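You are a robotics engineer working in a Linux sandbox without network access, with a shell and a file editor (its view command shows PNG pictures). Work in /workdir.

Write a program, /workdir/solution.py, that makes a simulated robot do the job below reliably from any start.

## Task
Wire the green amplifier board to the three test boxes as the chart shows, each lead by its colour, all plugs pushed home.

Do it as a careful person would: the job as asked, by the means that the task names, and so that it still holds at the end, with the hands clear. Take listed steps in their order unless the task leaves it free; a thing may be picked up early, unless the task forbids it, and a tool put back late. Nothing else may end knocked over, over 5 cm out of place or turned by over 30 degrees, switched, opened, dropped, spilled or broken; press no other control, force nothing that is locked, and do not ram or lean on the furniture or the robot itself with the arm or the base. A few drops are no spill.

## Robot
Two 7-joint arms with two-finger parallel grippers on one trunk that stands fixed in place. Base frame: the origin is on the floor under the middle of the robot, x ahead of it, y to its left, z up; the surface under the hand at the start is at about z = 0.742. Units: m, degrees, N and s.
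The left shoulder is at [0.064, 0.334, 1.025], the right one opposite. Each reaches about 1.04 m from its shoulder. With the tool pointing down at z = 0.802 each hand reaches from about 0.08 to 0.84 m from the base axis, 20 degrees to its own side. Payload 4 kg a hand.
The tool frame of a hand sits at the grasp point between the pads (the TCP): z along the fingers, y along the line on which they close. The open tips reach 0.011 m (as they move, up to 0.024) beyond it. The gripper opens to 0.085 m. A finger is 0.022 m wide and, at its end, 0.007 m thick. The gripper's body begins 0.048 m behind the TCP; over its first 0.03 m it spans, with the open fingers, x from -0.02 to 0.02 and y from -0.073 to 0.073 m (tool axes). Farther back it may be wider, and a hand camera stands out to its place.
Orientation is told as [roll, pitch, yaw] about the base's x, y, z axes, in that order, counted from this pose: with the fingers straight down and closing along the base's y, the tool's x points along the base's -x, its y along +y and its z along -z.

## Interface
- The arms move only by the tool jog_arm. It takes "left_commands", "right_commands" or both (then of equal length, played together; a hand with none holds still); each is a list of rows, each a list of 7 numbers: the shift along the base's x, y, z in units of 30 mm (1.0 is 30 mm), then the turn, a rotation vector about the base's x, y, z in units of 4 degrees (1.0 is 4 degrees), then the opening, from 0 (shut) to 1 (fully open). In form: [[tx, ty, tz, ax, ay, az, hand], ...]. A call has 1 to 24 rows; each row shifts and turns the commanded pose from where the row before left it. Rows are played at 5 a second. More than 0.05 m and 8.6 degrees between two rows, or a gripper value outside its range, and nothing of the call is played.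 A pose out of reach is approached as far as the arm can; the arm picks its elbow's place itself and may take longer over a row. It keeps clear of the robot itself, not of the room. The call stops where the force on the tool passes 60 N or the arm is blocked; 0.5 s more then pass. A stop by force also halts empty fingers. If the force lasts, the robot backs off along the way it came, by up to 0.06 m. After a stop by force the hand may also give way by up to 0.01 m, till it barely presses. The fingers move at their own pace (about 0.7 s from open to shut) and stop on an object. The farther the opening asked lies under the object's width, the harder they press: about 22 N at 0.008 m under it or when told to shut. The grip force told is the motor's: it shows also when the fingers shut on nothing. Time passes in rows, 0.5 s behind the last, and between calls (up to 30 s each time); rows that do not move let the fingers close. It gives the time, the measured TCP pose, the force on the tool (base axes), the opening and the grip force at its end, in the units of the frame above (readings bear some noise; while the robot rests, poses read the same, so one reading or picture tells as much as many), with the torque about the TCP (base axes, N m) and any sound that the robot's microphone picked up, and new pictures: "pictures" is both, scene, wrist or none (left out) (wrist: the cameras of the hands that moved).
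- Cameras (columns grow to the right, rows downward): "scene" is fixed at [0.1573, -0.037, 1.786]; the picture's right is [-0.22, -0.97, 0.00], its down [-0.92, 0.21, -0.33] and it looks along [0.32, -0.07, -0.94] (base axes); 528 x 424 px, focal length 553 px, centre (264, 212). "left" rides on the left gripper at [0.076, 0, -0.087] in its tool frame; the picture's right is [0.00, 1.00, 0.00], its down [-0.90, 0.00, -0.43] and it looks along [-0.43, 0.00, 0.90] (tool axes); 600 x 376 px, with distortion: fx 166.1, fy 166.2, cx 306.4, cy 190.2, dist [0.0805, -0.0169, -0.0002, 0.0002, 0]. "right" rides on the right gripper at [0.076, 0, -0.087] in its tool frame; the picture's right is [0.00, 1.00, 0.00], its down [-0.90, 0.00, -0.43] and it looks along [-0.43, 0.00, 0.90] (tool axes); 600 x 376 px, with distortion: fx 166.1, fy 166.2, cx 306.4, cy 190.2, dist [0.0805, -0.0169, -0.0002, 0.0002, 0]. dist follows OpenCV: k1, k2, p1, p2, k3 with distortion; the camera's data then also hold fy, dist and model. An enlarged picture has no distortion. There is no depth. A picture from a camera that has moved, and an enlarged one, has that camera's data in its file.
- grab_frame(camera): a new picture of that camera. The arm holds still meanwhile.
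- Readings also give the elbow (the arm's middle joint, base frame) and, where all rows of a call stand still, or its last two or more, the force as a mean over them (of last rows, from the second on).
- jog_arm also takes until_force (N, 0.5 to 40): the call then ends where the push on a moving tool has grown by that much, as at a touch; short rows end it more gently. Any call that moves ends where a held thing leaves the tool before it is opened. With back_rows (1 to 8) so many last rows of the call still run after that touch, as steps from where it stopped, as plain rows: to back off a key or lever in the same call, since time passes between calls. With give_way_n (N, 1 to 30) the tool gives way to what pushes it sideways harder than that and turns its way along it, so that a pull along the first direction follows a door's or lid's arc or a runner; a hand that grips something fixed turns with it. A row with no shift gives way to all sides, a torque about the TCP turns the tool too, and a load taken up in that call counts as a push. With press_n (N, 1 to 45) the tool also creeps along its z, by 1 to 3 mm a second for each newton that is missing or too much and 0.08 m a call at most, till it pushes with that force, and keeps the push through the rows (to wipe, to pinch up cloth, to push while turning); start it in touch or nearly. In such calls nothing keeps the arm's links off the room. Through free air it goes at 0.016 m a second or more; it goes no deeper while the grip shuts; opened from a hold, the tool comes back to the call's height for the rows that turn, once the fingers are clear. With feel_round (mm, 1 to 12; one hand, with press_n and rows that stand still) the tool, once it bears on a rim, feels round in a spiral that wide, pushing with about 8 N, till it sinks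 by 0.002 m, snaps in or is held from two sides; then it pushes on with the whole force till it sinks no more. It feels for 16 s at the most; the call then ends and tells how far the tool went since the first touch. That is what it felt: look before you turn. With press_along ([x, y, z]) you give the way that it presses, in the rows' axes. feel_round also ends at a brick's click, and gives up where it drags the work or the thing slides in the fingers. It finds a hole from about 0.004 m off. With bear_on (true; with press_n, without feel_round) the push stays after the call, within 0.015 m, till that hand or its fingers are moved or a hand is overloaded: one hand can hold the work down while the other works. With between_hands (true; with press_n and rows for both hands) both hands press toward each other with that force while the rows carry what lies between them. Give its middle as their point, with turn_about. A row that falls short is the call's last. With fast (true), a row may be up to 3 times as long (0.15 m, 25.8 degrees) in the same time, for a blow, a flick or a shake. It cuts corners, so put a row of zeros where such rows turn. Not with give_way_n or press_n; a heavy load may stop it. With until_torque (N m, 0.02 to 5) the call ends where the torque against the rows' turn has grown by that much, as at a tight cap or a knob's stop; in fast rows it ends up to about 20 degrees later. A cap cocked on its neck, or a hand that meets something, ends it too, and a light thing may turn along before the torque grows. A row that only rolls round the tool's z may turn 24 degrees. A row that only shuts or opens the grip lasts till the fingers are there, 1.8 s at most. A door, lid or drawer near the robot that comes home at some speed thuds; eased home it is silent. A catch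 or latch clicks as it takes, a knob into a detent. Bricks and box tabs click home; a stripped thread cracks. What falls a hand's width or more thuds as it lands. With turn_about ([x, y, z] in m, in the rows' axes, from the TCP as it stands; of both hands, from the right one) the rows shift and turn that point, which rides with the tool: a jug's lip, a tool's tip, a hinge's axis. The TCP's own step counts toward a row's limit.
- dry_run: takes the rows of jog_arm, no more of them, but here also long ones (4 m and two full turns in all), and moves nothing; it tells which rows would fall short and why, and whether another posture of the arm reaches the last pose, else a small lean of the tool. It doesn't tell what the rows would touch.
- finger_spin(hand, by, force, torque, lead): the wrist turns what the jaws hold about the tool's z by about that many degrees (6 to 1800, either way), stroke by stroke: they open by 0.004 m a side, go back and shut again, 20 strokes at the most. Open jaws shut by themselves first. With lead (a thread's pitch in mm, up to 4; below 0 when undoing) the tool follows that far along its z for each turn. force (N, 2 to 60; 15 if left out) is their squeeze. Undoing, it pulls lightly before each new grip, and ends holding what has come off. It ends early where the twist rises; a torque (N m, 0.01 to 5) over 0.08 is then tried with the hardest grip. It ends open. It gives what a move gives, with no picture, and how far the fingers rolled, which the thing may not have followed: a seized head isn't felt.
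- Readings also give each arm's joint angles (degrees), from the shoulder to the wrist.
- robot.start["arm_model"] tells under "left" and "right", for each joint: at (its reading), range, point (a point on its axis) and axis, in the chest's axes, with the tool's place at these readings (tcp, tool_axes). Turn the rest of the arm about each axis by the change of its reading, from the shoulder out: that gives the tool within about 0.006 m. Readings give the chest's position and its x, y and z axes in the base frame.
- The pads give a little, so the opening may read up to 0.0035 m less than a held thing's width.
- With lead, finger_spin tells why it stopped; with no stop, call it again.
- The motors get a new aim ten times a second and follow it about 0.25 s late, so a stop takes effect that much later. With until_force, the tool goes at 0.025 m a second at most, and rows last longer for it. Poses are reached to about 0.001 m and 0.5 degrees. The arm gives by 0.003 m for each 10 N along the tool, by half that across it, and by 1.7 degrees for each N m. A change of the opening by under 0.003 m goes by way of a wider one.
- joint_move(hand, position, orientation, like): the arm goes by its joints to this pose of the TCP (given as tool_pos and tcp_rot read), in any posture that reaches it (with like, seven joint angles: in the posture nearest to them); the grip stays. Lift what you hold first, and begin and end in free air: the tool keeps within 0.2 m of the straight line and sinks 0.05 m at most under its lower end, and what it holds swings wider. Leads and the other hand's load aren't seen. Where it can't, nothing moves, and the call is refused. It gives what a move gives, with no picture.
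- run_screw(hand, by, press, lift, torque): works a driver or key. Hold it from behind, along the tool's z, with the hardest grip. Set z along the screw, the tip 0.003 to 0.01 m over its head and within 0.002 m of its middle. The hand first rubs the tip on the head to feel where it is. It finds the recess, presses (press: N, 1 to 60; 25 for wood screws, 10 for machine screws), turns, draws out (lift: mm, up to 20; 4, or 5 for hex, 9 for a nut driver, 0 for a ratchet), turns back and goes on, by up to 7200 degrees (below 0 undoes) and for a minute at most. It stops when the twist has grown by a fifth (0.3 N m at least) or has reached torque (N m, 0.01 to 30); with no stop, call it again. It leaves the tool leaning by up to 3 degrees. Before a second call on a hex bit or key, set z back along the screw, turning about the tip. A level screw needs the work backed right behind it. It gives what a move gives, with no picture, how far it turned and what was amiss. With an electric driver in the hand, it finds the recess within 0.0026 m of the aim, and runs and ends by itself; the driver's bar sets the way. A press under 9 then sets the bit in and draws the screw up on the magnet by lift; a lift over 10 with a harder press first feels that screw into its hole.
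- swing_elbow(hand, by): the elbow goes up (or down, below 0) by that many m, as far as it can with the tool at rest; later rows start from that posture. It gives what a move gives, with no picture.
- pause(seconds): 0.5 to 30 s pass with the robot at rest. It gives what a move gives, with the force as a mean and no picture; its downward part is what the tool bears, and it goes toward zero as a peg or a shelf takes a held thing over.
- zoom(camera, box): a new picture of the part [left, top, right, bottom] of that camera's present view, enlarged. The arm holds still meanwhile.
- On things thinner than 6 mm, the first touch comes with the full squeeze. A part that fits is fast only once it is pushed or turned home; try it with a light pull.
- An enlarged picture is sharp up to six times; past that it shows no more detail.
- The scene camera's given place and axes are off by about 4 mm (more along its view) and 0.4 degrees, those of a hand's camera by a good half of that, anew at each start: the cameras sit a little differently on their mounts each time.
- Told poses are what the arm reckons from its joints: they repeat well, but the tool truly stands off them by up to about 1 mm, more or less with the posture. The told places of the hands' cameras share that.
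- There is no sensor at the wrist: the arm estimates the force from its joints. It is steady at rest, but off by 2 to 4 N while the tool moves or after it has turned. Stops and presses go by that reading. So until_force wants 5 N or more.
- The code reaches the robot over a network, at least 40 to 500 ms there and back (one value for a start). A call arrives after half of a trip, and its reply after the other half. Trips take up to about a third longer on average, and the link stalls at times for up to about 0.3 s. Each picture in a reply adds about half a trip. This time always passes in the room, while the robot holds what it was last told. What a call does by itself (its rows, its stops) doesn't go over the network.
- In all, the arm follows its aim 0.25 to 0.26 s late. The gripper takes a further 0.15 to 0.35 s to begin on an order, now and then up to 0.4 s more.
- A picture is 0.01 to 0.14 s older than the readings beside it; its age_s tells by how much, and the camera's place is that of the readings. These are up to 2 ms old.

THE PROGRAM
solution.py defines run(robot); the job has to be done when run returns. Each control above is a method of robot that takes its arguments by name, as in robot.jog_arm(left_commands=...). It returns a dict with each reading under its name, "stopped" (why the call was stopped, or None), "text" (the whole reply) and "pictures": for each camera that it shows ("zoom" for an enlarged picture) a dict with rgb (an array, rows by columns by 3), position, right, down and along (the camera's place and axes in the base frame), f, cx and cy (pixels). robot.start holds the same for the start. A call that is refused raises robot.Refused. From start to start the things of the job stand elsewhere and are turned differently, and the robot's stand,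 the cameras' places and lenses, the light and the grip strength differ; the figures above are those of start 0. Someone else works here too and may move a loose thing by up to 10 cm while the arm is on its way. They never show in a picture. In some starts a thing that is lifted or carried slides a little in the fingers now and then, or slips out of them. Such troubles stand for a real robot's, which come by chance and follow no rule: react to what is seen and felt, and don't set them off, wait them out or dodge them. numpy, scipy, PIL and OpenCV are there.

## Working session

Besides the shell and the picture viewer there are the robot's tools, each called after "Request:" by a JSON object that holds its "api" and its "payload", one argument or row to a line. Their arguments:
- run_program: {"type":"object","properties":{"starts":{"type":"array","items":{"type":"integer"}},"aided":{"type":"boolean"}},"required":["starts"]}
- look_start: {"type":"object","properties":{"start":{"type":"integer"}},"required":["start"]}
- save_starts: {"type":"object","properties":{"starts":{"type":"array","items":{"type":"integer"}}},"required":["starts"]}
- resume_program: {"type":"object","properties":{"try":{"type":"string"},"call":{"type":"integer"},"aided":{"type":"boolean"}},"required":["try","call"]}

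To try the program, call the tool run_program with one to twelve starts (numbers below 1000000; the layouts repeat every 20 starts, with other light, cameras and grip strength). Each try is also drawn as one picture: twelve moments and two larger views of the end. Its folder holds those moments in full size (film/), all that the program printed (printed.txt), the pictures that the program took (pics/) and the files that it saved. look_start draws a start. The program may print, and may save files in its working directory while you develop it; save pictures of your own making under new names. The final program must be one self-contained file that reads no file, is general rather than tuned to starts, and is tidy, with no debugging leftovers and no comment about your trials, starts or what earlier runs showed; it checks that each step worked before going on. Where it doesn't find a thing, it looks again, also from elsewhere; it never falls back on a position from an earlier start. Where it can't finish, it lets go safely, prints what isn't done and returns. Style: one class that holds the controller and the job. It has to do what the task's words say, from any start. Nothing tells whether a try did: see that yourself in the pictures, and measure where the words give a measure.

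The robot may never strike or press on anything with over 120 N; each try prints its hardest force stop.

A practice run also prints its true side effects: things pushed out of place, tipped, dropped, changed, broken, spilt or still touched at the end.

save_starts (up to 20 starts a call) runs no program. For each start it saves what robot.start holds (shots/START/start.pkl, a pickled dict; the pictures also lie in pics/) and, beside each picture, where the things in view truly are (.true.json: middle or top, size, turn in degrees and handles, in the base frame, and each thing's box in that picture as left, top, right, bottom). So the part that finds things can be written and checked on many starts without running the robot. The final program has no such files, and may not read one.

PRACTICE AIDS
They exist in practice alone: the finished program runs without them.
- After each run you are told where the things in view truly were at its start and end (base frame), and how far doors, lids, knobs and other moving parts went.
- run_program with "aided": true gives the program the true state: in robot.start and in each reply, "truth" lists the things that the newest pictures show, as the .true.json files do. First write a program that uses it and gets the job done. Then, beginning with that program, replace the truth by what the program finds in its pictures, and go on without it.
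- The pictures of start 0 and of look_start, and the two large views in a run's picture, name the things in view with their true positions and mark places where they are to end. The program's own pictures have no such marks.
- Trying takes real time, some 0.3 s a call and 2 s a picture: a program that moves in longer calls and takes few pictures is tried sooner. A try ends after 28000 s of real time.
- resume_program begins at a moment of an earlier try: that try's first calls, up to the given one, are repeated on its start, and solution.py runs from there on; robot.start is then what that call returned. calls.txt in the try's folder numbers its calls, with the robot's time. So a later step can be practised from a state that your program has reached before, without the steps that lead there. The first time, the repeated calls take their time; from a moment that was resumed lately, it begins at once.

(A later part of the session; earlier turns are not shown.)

View /workdir/v/m.png

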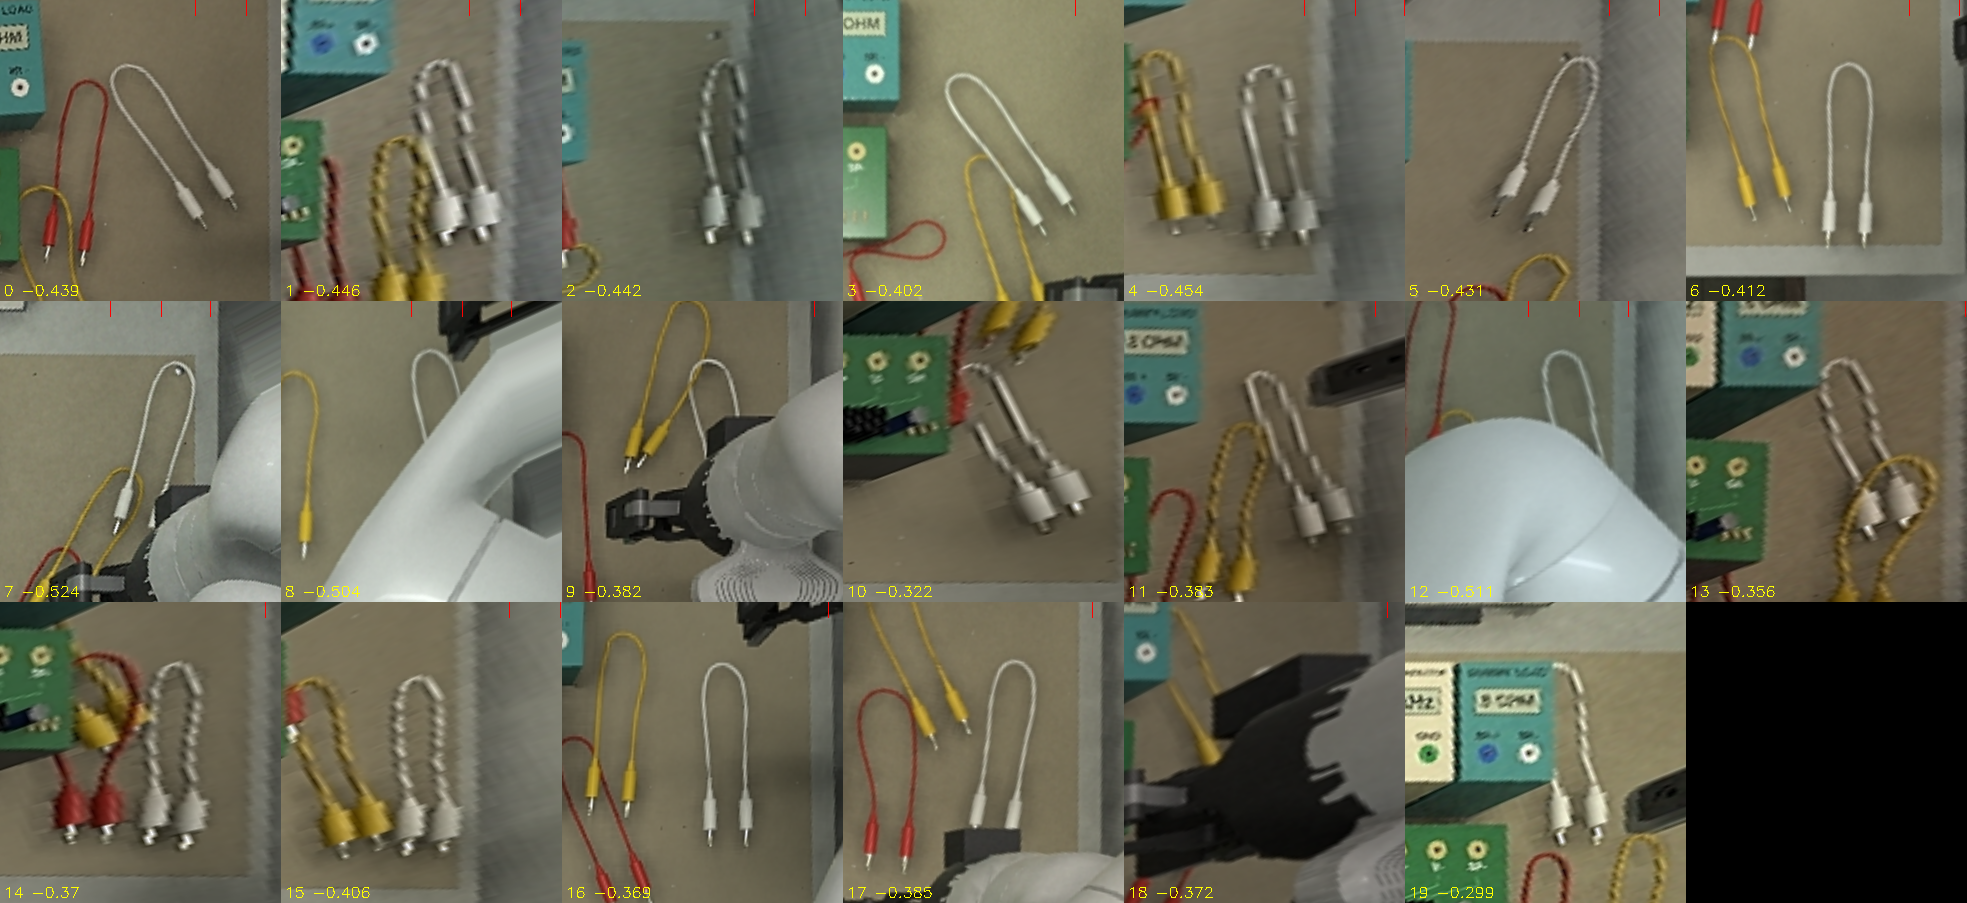

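```bash
cd /workdir; ls; wc -l src/*; cat src/10_head.py src/20_motion.py src/25_places.py
```

```text
__pycache__
build.py
dev.py
e1.py
ed.py
lib0.py
main.py
mont.py
old
pics
runs
shots
solution.py
src
start0
t1.py
t2.py
t3.py
t4.py
t5.py
t_a.py
t_b.py
t_chart.py
t_des.py
t_dim.py
t_dim2.py
t_hang.py
t_kin.py
t_lie.py
t_lie2.py
t_top.py
v
   50 src/10_head.py
  231 src/20_motion.py
   18 src/25_places.py
   68 src/30_camera.py
  115 src/40_survey.py
   44 src/45_chart.py
  141 src/50_plugs.py
  117 src/60_pick.py
  151 src/70_take.py
  137 src/80_plug.py
   77 src/90_job.py
 1149 total
from collections import Counter, namedtuple

import cv2
import numpy as np
from scipy.optimize import least_squares, linear_sum_assignment
from scipy.spatial.transform import Rotation

HANDS = ("left", "right")
OTHER = {"left": "right", "right": "left"}
UP = np.array([0.0, 0.0, 1.0])
FINGERS_DOWN = np.diag([-1.0, 1.0, -1.0])

# Sizes of the things, m.
TABLE_Z = 0.742
BOARD_HEIGHT, BOX_HEIGHT = 0.035, 0.055
PITCH = 0.038
PIN, BODY, TAIL = 0.017, 0.030, 0.010
PIN_RADIUS, BODY_RADIUS, CABLE_RADIUS = 0.002, 0.00595, 0.0016

# The leads' colours, and how bright their lines on the chart are against its paper (red, green, blue).
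COLOURS = ("red", "yellow", "black", "green", "blue", "white")
CHART_INKS = np.array([(0.91, 0.3, 0.29), (0.99, 0.85, 0.28), (0.26, 0.27, 0.28),
                       (0.26, 0.62, 0.37), (0.24, 0.41, 0.8), (1.0, 1.0, 1.0)])

# How the hands lean while they hold a plug upright, degrees.
LEAN = 35.0
SIDE = {"left": 1.0, "right": -1.0}

# A plug as it is seen: how well it fits, the middle of its body, and its axis from the pin to the cable.
Plug = namedtuple("Plug", "score middle way")


class Wiring:
    def __init__(self, robot):
        self.robot = robot
        self.start = robot.start
        self.state = dict(robot.start)
        self.random = np.random.default_rng(0)
        self.opening = {hand: min(1.0, self.gap(hand) / 0.085) for hand in HANDS}
        self.chain = {hand: self.read_chain(hand) for hand in HANDS}
        self.mount = {hand: np.zeros(6) for hand in HANDS}  # how far each camera sits off its told place
        self.station = None  # middle and axes of the board's row of sockets
        self.wall_y = -0.47
        self.sockets = {}
        self.overview = []
        self.tried_grips = []
        self.holds = {hand: None for hand in HANDS}  # None, "across", "askew" or "upright"
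        self.in_hand = {}  # the held plug's middle and axis in the tool frame
        self.snapped = False

    # ------------------------------------------------------------------ readings

    def pose(self, hand):
        turn = Rotation.from_euler("xyz", self.state[hand + "_tcp_rot"], degrees=True)
        return np.array(self.state[hand + "_tool_pos"]), turn.as_matrix() @ FINGERS_DOWN

    def joints(self, hand):
        return np.radians(self.state[hand + "_joint angles"])

    def gap(self, hand):
        return self.state[hand + "_finger_gap"]

    def force(self, hand):
        return np.array(self.state[hand + "_contact_force"])

    def call(self, control, **arguments):
        reply = getattr(self.robot, control)(**arguments)
        self.state.update(reply)
        self.snapped |= "snap" in (reply.get("heard") or "")
        for hand in HANDS:
            if self.gap(hand) < 0.008:
                self.holds[hand] = None
        return reply

    # ------------------------------------------------------------------ arm model

    @staticmethod
    def attitude(heading, lean=0.0):
        """Tool axes with the fingers leaning toward `heading` and the camera on the near, lower side."""
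        return Rotation.from_euler("yz", [-lean, heading], degrees=True).as_matrix() @ FINGERS_DOWN

    def read_chain(self, hand):
        model = self.state["arm_model"][hand]
        axes, origin = np.array(self.state["chest axes"]).T, np.array(self.state["chest position"])
        joint_axes = np.array(model["axis"]) @ axes.T
        joint_axes /= np.linalg.norm(joint_axes, axis=1, keepdims=True)
        cross = np.array([np.cross(np.eye(3), axis) for axis in joint_axes])
        return dict(at=np.radians(model["at"]), range=np.radians(model["range"]), axes=joint_axes,
                    cross=cross, cross2=cross @ cross, points=np.array(model["point"]) @ axes.T + origin,
                    tcp=axes @ model["tcp"] + origin,
                    tool=Rotation.from_matrix(axes @ np.array(model["tool_axes"]).T).as_matrix())

    def forward(self, hand, q):
        """Tool position, tool axes, joint points and Jacobian at the joint angles q."""
        chain = self.chain[hand]
        change = (q - chain["at"])[:, None, None]
        turns = np.eye(3) + np.sin(change) * chain["cross"] + (1 - np.cos(change)) * chain["cross2"]
        turn, shift = np.eye(3), np.zeros(3)
        points, axes = np.empty((7, 3)), np.empty((7, 3))
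        for i in range(7):
            points[i], axes[i] = turn @ chain["points"][i] + shift, turn @ chain["axes"][i]
            turn = turn @ turns[i]
            shift = points[i] - turn @ chain["points"][i]
        tcp = turn @ chain["tcp"] + shift
        return tcp, turn @ chain["tool"], points, np.vstack([np.cross(axes, tcp - points).T, axes.T])

    def inverse(self, hand, q, position, axes, steps=25):
        """The joint angles for a pose that lie nearest to q, or None."""
        q = np.array(q, float)
        for _ in range(steps):
            tcp, tool, _, jacobian = self.forward(hand, q)
            error = np.r_[position - tcp, cv2.Rodrigues(axes @ tool.T)[0].ravel()]
            if np.abs(error).max() < 2e-4:
                return q
            step = jacobian.T @ np.linalg.solve(jacobian @ jacobian.T + 2e-5 * np.eye(6), error)
            q += step * min(1.0, 0.3 / np.abs(step).max())
        return None

    def spheres(self, hand, q):
        """Centres and radii of spheres that cover the arm."""
        tcp, tool, points, _ = self.forward(hand, q)
        links = np.vstack([np.linspace(points[1], points[3], 7), np.linspace(points[3], points[5], 6)[1:]])
        parts = np.array([[0, 0, -0.25, 0.048], [0, 0, -0.19, 0.048], [0, 0, -0.14, 0.048],
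                          [-0.005, 0, -0.085, 0.048], [0.076, 0, -0.09, 0.025],
                          [0.06, 0.03, -0.14, 0.025], [0.06, -0.03, -0.14, 0.025],
                          [0, 0.035, -0.045, 0.03], [0, -0.035, -0.045, 0.03], [0, 0, 0, 0.022]])
        return (np.vstack([links, tcp + parts[:, :3] @ tool.T]),
                np.r_[np.full(len(links), 0.055), parts[:, 3]])

    def clearance(self, hand, q, other_q=None):
        """Least distance of the arm from the side wall, the chart and the other arm."""
        centres, radii = self.spheres(hand, q)
        others, other_radii = self.spheres(OTHER[hand], self.joints(OTHER[hand]) if other_q is None else other_q)
        apart = np.linalg.norm(centres[:, None] - others, axis=2) - radii[:, None] - other_radii
        room = min((centres[:, 1] - radii).min() - self.wall_y, apart.min() - 0.015)
        if self.station is not None:
            local = self.to_station(centres)
            front = (0.25 - local[:, 0]) * 0.88 + (centres[:, 2] - TABLE_Z) * 0.47
            outside = np.maximum.reduce([front, np.abs(local[:, 1]) - 0.23, centres[:, 2] - TABLE_Z - 0.29])
            room = min(room, (outside - radii).min())
        return room

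    def slack(self, hand, q):
        """Least distance of a joint from its limits, radians."""
        limits = self.chain[hand]["range"]
        return min((q - limits[:, 0]).min(), (limits[:, 1] - q).min())

    def discomfort(self, hand, q):
        """Low for a posture with the elbow up, the wrist bent, and room all round."""
        limits = self.chain[hand]["range"]
        near_limit = np.maximum(0, (0.5, 0.3, 0.5, 0.3, 0.5, 0.5, 0.5) - np.minimum(q - limits[:, 0], limits[:, 1] - q))
        return (8 * (near_limit ** 2).sum() + 0.3 * q[2] ** 2 + max(0, 0.6 - q[5]) ** 2
                + 600 * max(0, 0.06 - self.clearance(hand, q)) ** 2)

    def postures(self, hand, position, axes):
        """The postures that reach a pose within the joints' limits, the most comfortable first."""
        wrist = position - 0.31 * axes[:, 2] - self.chain[hand]["points"][1]
        azimuth = np.arctan2(wrist[1], wrist[0]) * np.sign(self.chain[hand]["axes"][0, 2])
        seeds = [np.array([azimuth, 0.6, 0, 1.5, 0, 0.9, roll]) for roll in (0, 1.6, -1.6, 3.1)]
        seed = min(seeds, key=lambda q: -np.trace(self.forward(hand, q)[1].T @ axes))
        first = self.inverse(hand, seed, position, axes, 80)
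        if first is None:
            return []
        family = [first]
        for sign in (1, -1):
            q, way = first, sign * np.eye(7)[2]
            for _ in range(18):
                null = np.linalg.svd(self.forward(hand, q)[3])[2][-1]
                way = null * np.sign(null @ way)
                q = self.inverse(hand, q + 0.22 * way, position, axes)
                if q is None:
                    break
                family.append(q)
        family += [q * [1, 1, 1, 1, 1, -1, 1] + [0, 0, 0, 0, np.pi, 0, np.pi] for q in family if q[5] < 0]
        family = [(q + np.pi) % (2 * np.pi) - np.pi for q in family]
        family = [q for q in family if self.slack(hand, q) > 0.08]
        return sorted(family, key=lambda q: self.discomfort(hand, q))

    @staticmethod
    def between(start, end, count):
        """`count` evenly spaced poses after `start`, up to `end`."""
        turn = Rotation.from_matrix(end[1] @ start[1].T).as_rotvec()
        return [(start[0] + t * (end[0] - start[0]), Rotation.from_rotvec(t * turn).as_matrix() @ start[1])
                for t in np.arange(1, count + 1) / count]

    @staticmethod
    def rows_needed(start, end, step):
        angle = Rotation.from_matrix(end[1] @ start[1].T).magnitude()
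        return int(max(1, np.ceil(np.linalg.norm(end[0] - start[0]) / step), np.ceil(angle / np.radians(7))))

    def follow(self, hand, q, end):
        """The posture in which a straight move from q to the pose `end` arrives, or None if it is unsafe."""
        start = self.forward(hand, q)[:2]
        least = min(0.005, self.clearance(hand, q) - 0.002)
        tightest = min(0.04, self.slack(hand, q) - 0.01)
        for position, axes in self.between(start, end, self.rows_needed(start, end, 0.03)):
            q = self.inverse(hand, q, position, axes)
            if q is None or self.slack(hand, q) < tightest or self.clearance(hand, q) < least:
                return None
        return q

    def sweep_is_clear(self, hand, q, lowest):
        """Whether the arm can go by its joints from where it is to q, with the tool above `lowest`."""
        start = self.joints(hand)
        least = min(0.005, self.clearance(hand, start) - 0.002)
        return all(self.clearance(hand, on_way) >= least and self.forward(hand, on_way)[0][2] > lowest
                   for on_way in np.linspace(start, q, 16))

    # ------------------------------------------------------------------ moves

    def jog(self, goals, step=0.035, **options):
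        """Move one or both hands straight to their goals, {hand: (position, axes)}. Returns whether they got there."""
        starts = {hand: self.pose(hand) for hand in goals}
        count = max(self.rows_needed(starts[hand], goals[hand], step) for hand in goals)
        rows = {}
        for hand, (position, axes) in goals.items():
            turn = Rotation.from_matrix(axes @ starts[hand][1].T).as_rotvec(degrees=True)
            row = np.r_[(position - starts[hand][0]) / 0.03, turn / 4] / count
            rows[hand] = [[*row.tolist(), self.opening[hand]]] * count
        for first in range(0, count, 24):
            commands = {hand + "_commands": rows[hand][first:first + 24] for hand in goals}
            if self.call("jog_arm", **commands, **options)["stopped"]:
                return False
        return all(np.linalg.norm(self.pose(hand)[0] - goals[hand][0]) < 0.008 for hand in goals)

    def carry(self, goals, step):
        """Like jog, for moves with a lead in the hands: in stages, between which the right elbow is kept off the wall."""
        count = max(self.rows_needed(self.pose(hand), goals[hand], step) for hand in goals) // 8 + 1
        for poses in zip(*(self.between(self.pose(hand), goals[hand], count) for hand in goals)):
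            if not self.jog(dict(zip(goals, poses)), step):
                return False
            if "right" in goals and self.joints("right")[2] < -0.4:
                self.call("swing_elbow", hand="right", by=0.2)
        return True

    def shift(self, hand, by, **options):
        position, axes = self.pose(hand)
        return self.jog({hand: (position + by, axes)}, **options)

    def rise(self, hand, height, **options):
        """Go straight up, if need be, till the tool is this high over the table."""
        missing = TABLE_Z + height - self.pose(hand)[0][2]
        return missing < 0.005 or self.shift(hand, missing * UP, **options)

    def steps(self, hand, shifts, **options):
        """Play the shifts as the rows of one call."""
        rows = [[*(np.array(shift) / 0.03).tolist(), 0, 0, 0, self.opening[hand]] for shift in shifts]
        self.call("jog_arm", **{hand + "_commands": rows}, **options)

    def swing(self, hand, position, axes, q):
        """Go by the joints to a pose, into the posture q."""
        orientation = Rotation.from_matrix(axes @ FINGERS_DOWN).as_euler("xyz", degrees=True)
        try:
            reply = self.call("joint_move", hand=hand, position=position.tolist(),
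                              orientation=orientation.tolist(), like=np.degrees(q).tolist())
        except self.robot.Refused:
            return False
        return not reply["stopped"]

    def travel(self, hand, position, axes, step=0.035):
        """Bring a hand through free air to a pose and into a good posture. Returns whether it is there."""
        position = np.array(position, float)
        lowest = min(position[2], self.pose(hand)[0][2]) - 0.04
        straight = self.follow(hand, self.joints(hand), (position, axes))
        worst = np.inf if straight is None else self.discomfort(hand, straight)
        if worst > 0.2:
            for q in self.postures(hand, position, axes)[:12]:
                if self.discomfort(hand, q) > worst - 0.12:
                    break
                if self.sweep_is_clear(hand, q, lowest) and self.swing(hand, position, axes, q):
                    return True
        return straight is not None and self.jog({hand: (position, axes)}, step)

    def grip(self, hand, width):
        """Open or shut the fingers toward `width`; returns the gap they reach."""
        self.opening[hand] = float(np.clip(width / 0.085, 0, 1))
        if width > 0:
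            self.holds[hand] = None
        self.steps(hand, np.zeros((1, 3)))
        return self.gap(hand)


    def azimuth(self, hand, position):
        """The direction from the hand's shoulder to a place, degrees."""
        offset = position - self.chain[hand]["points"][1]
        return np.degrees(np.arctan2(offset[1], offset[0]))

    def easy(self, hand, position, lean, roll=0):
        """An attitude at this place that keeps the wrist well within its range."""
        return self.attitude(self.azimuth(hand, position) + 33 + roll, lean)

    def park(self, hand):
        """Raise a hand to its own side, out of the other's way."""
        position = np.array([0.46, 0.38, 1.1] if hand == "left" else [0.44, self.wall_y + 0.16, 1.17])
        if np.linalg.norm(self.pose(hand)[0] - position) < 0.01:
            return True
        self.rise(hand, 0.19)
        return self.travel(hand, position, self.easy(hand, position, 15))
```

```bash
cd /workdir; cat src/30_camera.py src/40_survey.py src/45_chart.py
```

```text
    # ------------------------------------------------------------------ cameras

    @staticmethod
    def project(picture, points):
        """Pixels of base-frame points."""
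        offset = np.asarray(points) - picture["position"]
        depth = np.maximum(offset @ picture["along"], 1e-3)
        x, y = offset @ picture["right"] / depth, offset @ picture["down"] / depth
        if picture.get("dist") is not None:
            square = np.minimum(x * x + y * y, 4.0)
            scale = 1 + picture["dist"][0] * square + picture["dist"][1] * square ** 2
            x, y = x * scale, y * scale
        return np.stack([x * picture["f"] + picture["cx"], y * picture["f"] + picture["cy"]], axis=-1)

    def sample(self, picture, points, image=None):
        """What the picture shows at base-frame points (rows x columns x 3), and where it shows anything."""
        pixels = self.project(picture, points).astype(np.float32)
        height, width = picture["rgb"].shape[:2]
        inside = ((pixels >= 0) & (pixels <= (width - 1, height - 1))).all(axis=-1)
        image = picture["rgb"].astype(np.float32) if image is None else image
        return cv2.remap(image, pixels[..., 0], pixels[..., 1], cv2.INTER_LINEAR, None, cv2.BORDER_REPLICATE), inside

    def camera(self, hand):
        """The hand camera's data at the hand's present pose."""
        first = self.start["pictures"][hand]
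        turn = Rotation.from_euler("xyz", self.start[hand + "_tcp_rot"], degrees=True)
        position, axes = self.pose(hand)
        turn = axes @ (turn.as_matrix() @ FINGERS_DOWN).T
        view = dict(first, position=position + turn @ (first["position"] - self.start[hand + "_tool_pos"]))
        view.update({name: turn @ first[name] for name in ("right", "down", "along")})
        return view

    @staticmethod
    def remounted(picture, error):
        """The picture with its camera shifted and turned by `error`, given in the camera's axes."""
        axes = np.array([picture["right"], picture["down"], picture["along"]]).T
        right, down, along = (axes @ cv2.Rodrigues(error[3:])[0]).T
        return dict(picture, position=picture["position"] + axes @ error[:3], right=right, down=down, along=along)

    def look(self, hand, centre, reach):
        """An enlarged picture of the space within `reach` (m, along x, y, z) of the centre."""
        corners = centre + np.array(np.meshgrid(*[[-1, 1]] * 3)).reshape(3, -1).T * reach
        view = self.camera(hand)
        pixels = self.project(view, corners)
        size = np.array(view["rgb"].shape[1::-1])
        low, high = np.clip(pixels.min(axis=0), 0, size), np.clip(pixels.max(axis=0), 0, size)
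        half = size * np.clip(((high - low) / size).max(), 1 / 6, 0.75) / 2
        middle = np.clip((low + high) / 2, half, size - half)
        box = [int(round(value)) for value in (*(middle - half), *(middle + half))]
        return self.remounted(self.call("zoom", camera=hand, box=box)["pictures"]["zoom"], self.mount[hand])

    @staticmethod
    def grid(centre, half_x, half_y, cell):
        """Points of a level plane round the centre; rows run along x, columns along y."""
        xs = np.arange(-round(half_x / cell), round(half_x / cell) + 1) * cell
        ys = np.arange(-round(half_y / cell), round(half_y / cell) + 1) * cell
        x, y = np.meshgrid(xs, ys, indexing="ij")
        return np.asarray(centre) + np.stack([x, y, 0 * x], axis=-1)

    def to_station(self, points):
        """Base-frame points as (beyond the board's row of sockets, left of its middle)."""
        origin, axes = self.station
        return (np.asarray(points) - origin) @ axes[:, :2]

    def from_station(self, beyond, left, z):
        origin, axes = self.station
        return np.r_[(origin + axes @ [beyond, left, 0])[:2], z]

    # ------------------------------------------------------------------ finding the sockets

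    def find_board(self, picture):
        """Look for a row of six gold rings on green; returns (score, middle of the row, its turn)."""
        cell = 0.002
        points = self.grid((0.52, -0.08, TABLE_Z + BOARD_HEIGHT), 0.25, 0.36, cell)
        top, inside = self.sample(picture, points)
        red, green = np.log(top[..., 0] + 8), np.log(top[..., 1] + 8)
        disc = cv2.getStructuringElement(cv2.MORPH_ELLIPSE, (7, 7)).astype(np.float32)
        around = cv2.getStructuringElement(cv2.MORPH_ELLIPSE, (17, 17)).astype(np.float32)
        around[2:15, 2:15] *= 1 - cv2.getStructuringElement(cv2.MORPH_ELLIPSE, (13, 13))
        brighter = cv2.filter2D(red, -1, disc / disc.sum()) - cv2.filter2D(red, -1, around / around.sum())
        greener = cv2.filter2D(green - red, -1, around / around.sum())
        ring = np.clip(np.minimum(brighter, greener), 0, 0.6) * inside
        best = (0.0, None, 0.0)
        for turn in np.radians(np.arange(-20, 20.1, 1.0)):
            way = np.array([np.cos(turn), -np.sin(turn)]) * PITCH / cell
            row = sum(cv2.warpAffine(ring, np.c_[np.eye(2), (i - 2.5) * way], ring.shape[::-1]) for i in range(6)) / 6
            peak = np.unravel_index(row.argmax(), row.shape)
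            if row[peak] > best[0]:
                best = (row[peak], points[peak], turn)
        return best

    def ring_scores(self, picture, centre, reach, cell):
        """How well each point of a level patch fits the middle of a socket's ring and hole."""
        margin = round(0.011 / cell)
        points = self.grid(centre, reach[0] + margin * cell, reach[1] + margin * cell, cell)
        top, inside = self.sample(picture, points)
        top = cv2.GaussianBlur(np.sqrt(top), (0, 0), 0.0003 / cell)
        gx, gy = cv2.Sobel(top, cv2.CV_32F, 0, 1), cv2.Sobel(top, cv2.CV_32F, 1, 0)
        along, across = (gx * gx - gy * gy).sum(axis=2), 2 * (gx * gy).sum(axis=2)
        strength = (gx * gx + gy * gy).sum(axis=2) + (0.002 * 8 / 0.0003 * cell * 2) ** 2 * 150
        x, y = self.grid((0, 0, 0), margin * cell, margin * cell, cell).transpose(2, 0, 1)[:2]
        radius, angle = np.hypot(x, y), np.arctan2(y, x)
        ring = 0.0085 if centre[2] < TABLE_Z + (BOARD_HEIGHT + BOX_HEIGHT) / 2 else 0.0080
        outer, inner = np.exp(-((radius - ring) / 0.0007) ** 2), np.exp(-((radius - 0.0025) / 0.0007) ** 2)
        weight = 0.6 * outer / outer.sum() + 0.4 * inner / inner.sum()
        score = (cv2.filter2D(along / strength * inside, -1, weight * np.cos(2 * angle))
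                 + cv2.filter2D(across / strength * inside, -1, weight * np.sin(2 * angle)))
        return score[margin:-margin, margin:-margin], points[margin:-margin, margin:-margin]

    def find_ring(self, picture, centre, reach):
        """The middle of the socket within `reach` of the centre, at the centre's height, and its score."""
        score, points = self.ring_scores(picture, centre, (reach, reach), 0.0003)
        peak = np.maximum(score - 0.9 * score.max(), 0)
        if not peak.any():
            return centre, 0.0
        return (points * peak[..., None]).sum(axis=(0, 1)) / peak.sum(), float(score.max())

    def locate_station(self):
        """Find the board and with it the frame of the work place."""
        for x, y in ((0.52, -0.05), (0.45, 0.1), (0.5, -0.15), (0.6, 0.0)):
            if not self.travel("left", (x, y, 1.0), self.attitude(0, 12)):
                continue
            score, middle, turn = self.find_board(self.look("left", np.array([x + 0.03, y - 0.05, 0.78]), (0.17, 0.2, 0)))
            if score > 0.35:
                self.station = (middle, Rotation.from_euler("z", turn).as_matrix())
                self.wall_y = middle[1] - 0.4
                return True
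        return False

    def rings_in_view(self, picture):
        """The sockets that a picture shows, {(row, index): (point, score)}; the index counts from the left."""
        seen = {}
        for i in range(6):
            guess = self.from_station(0, (2.5 - i) * PITCH, TABLE_Z + BOARD_HEIGHT)
            seen["board", i] = self.find_ring(picture, guess, 0.012)
        for box in range(3):
            guess = self.from_station(0.072, (1 - box) * 0.095, TABLE_Z + BOX_HEIGHT)
            cell = 0.0006
            score, points = self.ring_scores(picture, guess, (0.03, 0.025 + PITCH / 2), cell)
            pair = cv2.dilate(score, np.ones((7, 3)))
            half = round(PITCH / 2 / cell)
            pair = pair[:, 2 * half:] + pair[:, :-2 * half]
            middle = points[:, half:-half][np.unravel_index(pair.argmax(), pair.shape)]
            for side in range(2):
                seen["box", 2 * box + side] = self.find_ring(picture, middle + (0, (0.5 - side) * PITCH, 0), 0.006)
        return {name: point for name, (point, score) in seen.items() if score > 0.55}

    def survey(self):
        """Measure the twelve sockets from several sides, and with them how the hands' cameras sit on their mounts."""
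        middle = self.from_station(0.035, 0, TABLE_Z + 0.045)
        sights = []
        for hand in HANDS:
            self.park(OTHER[hand])
            for roll, lean, ahead, height in ((33, LEAN, 0.0, 0.14), (33, 0, 0.03, 0.17), (115, 0, 0.05, 0.17),
                                              (200, 0, 0.04, 0.15), (60, 20, 0.01, 0.19)):
                axes = self.attitude(self.azimuth(hand, middle) + roll, lean)
                if self.travel(hand, middle + height * UP - ahead * self.unit(axes[:, 0] * (1, 1, 0)), axes):
                    picture = self.look(hand, middle, (0.05, 0.135, 0))
                    sights += [(hand, picture, *ring) for ring in self.rings_in_view(picture).items()]
        names = sorted({sight[2] for sight in sights})
        if len(names) < 12:
            return False
        first = np.array([np.median([sight[3] for sight in sights if sight[2] == name], axis=0) for name in names])
        leeway = np.tile([0.0025] * 3 + [0.004] * 3, 2)

        def places(values):
            return first + np.c_[values[14:].reshape(12, 2), np.repeat(values[12:14], 6)]

        def misfits(values):
            points, errors = places(values), [values[:12] / leeway, values[12:14] / 0.001]
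            for hand, picture, name, point in sights:
                view = self.remounted(picture, values[6 * HANDS.index(hand):][:6])
                pixels = self.project(view, points[names.index(name)]) - self.project(picture, point)
                errors.append(pixels * np.linalg.norm(point - picture["position"]) / picture["f"] / 0.0012)
            return np.concatenate(errors)

        values = least_squares(misfits, np.zeros(38), loss="soft_l1", x_scale=0.001, max_nfev=15).x
        self.note("calibration", values[:14] * 1000, len(sights), np.percentile(np.abs(misfits(values)[14:]) * 1.2, [50, 90, 100]))
        for hand, error in zip(HANDS, values[:12].reshape(2, 6)):
            self.mount[hand] = self.mount[hand] + error
        self.sockets = dict(zip(names, places(values)))
        return True

    # ------------------------------------------------------------------ reading the chart

    def wiring_in_view(self, picture):
        """The leads that a picture of the chart shows, as (colour, board index, box index), or None."""
        green = cv2.morphologyEx((self.likeness(picture, "green") > 0.5).astype(np.uint8), cv2.MORPH_OPEN, np.ones((9, 9)))
        contours = cv2.findContours(green, cv2.RETR_EXTERNAL, cv2.CHAIN_APPROX_NONE)[0]
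        for contour in sorted(contours, key=cv2.contourArea, reverse=True)[:2]:
            edge = contour[:, 0].astype(np.float32)
            corners = np.float32([edge[np.argmax(edge @ way)] for way in ((1, -1), (-1, -1), (-1, 1), (1, 1))])
            warp = cv2.getPerspectiveTransform(np.float32([(-0.5, 0), (0.5, 0), (0.5, 1), (-0.5, 1)]), corners)
            image = cv2.medianBlur(picture["rgb"], 3).astype(np.float32) + 6

            def tones(places):
                pixels = cv2.perspectiveTransform(np.float32([places]), warp)
                return np.log(cv2.remap(image, pixels, None, cv2.INTER_LINEAR, None, cv2.BORDER_REPLICATE)[0])

            paper = np.median(tones([(u, v) for u in (-0.54, 0.54) for v in (0.2, 0.5, 0.8)]), axis=0)

            def unlikeness(places):
                errors = (tones(places) - paper)[:, None] - np.log(CHART_INKS)
                return np.linalg.norm(errors - 0.4 * errors.mean(axis=2, keepdims=True), axis=2)

            board = np.array([((i - 2.5) * 0.153, 0.78) for i in range(6)])
            boxes = np.array([((i // 2 - 1) * 0.368 + (i % 2 - 0.5) * 0.153, 1.42) for i in range(6)])
            ends = list(zip(*(linear_sum_assignment(unlikeness(dots).T)[1] for dots in (board, boxes))))
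            drawn = [np.any([unlikeness(np.linspace(board[start], boxes[end], 30) + (aside, 0)).argmin(axis=1) == ink
                             for aside in (-0.008, -0.004, 0, 0.004, 0.008)], axis=0).mean()
                     for ink, (start, end) in enumerate(ends)]
            self.note("chart", drawn)
            if min(drawn) > 0.6:
                return [(colour, int(start), int(end)) for colour, (start, end) in zip(COLOURS, ends)]
        return None

    def read_chart(self):
        """Look at the chart that stands behind the boxes; returns its leads from left to right, or None."""
        self.park("right")
        for beyond, left, height, widen in ((0.08, 0.02, 0.3, 1), (0.05, 0.06, 0.33, 1.3), (0.06, -0.03, 0.27, 1.3), (0, 0, 0.33, 1.7)):
            if self.travel("left", self.from_station(beyond, left, TABLE_Z + height), self.attitude(0, LEAN)):
                picture = self.look("left", self.from_station(0.315, 0, TABLE_Z + 0.1), widen * np.array([0.045, 0.2, 0.085]))
                leads = self.wiring_in_view(picture)
                if leads:
                    return sorted(leads, key=lambda lead: lead[2])
        return None
```

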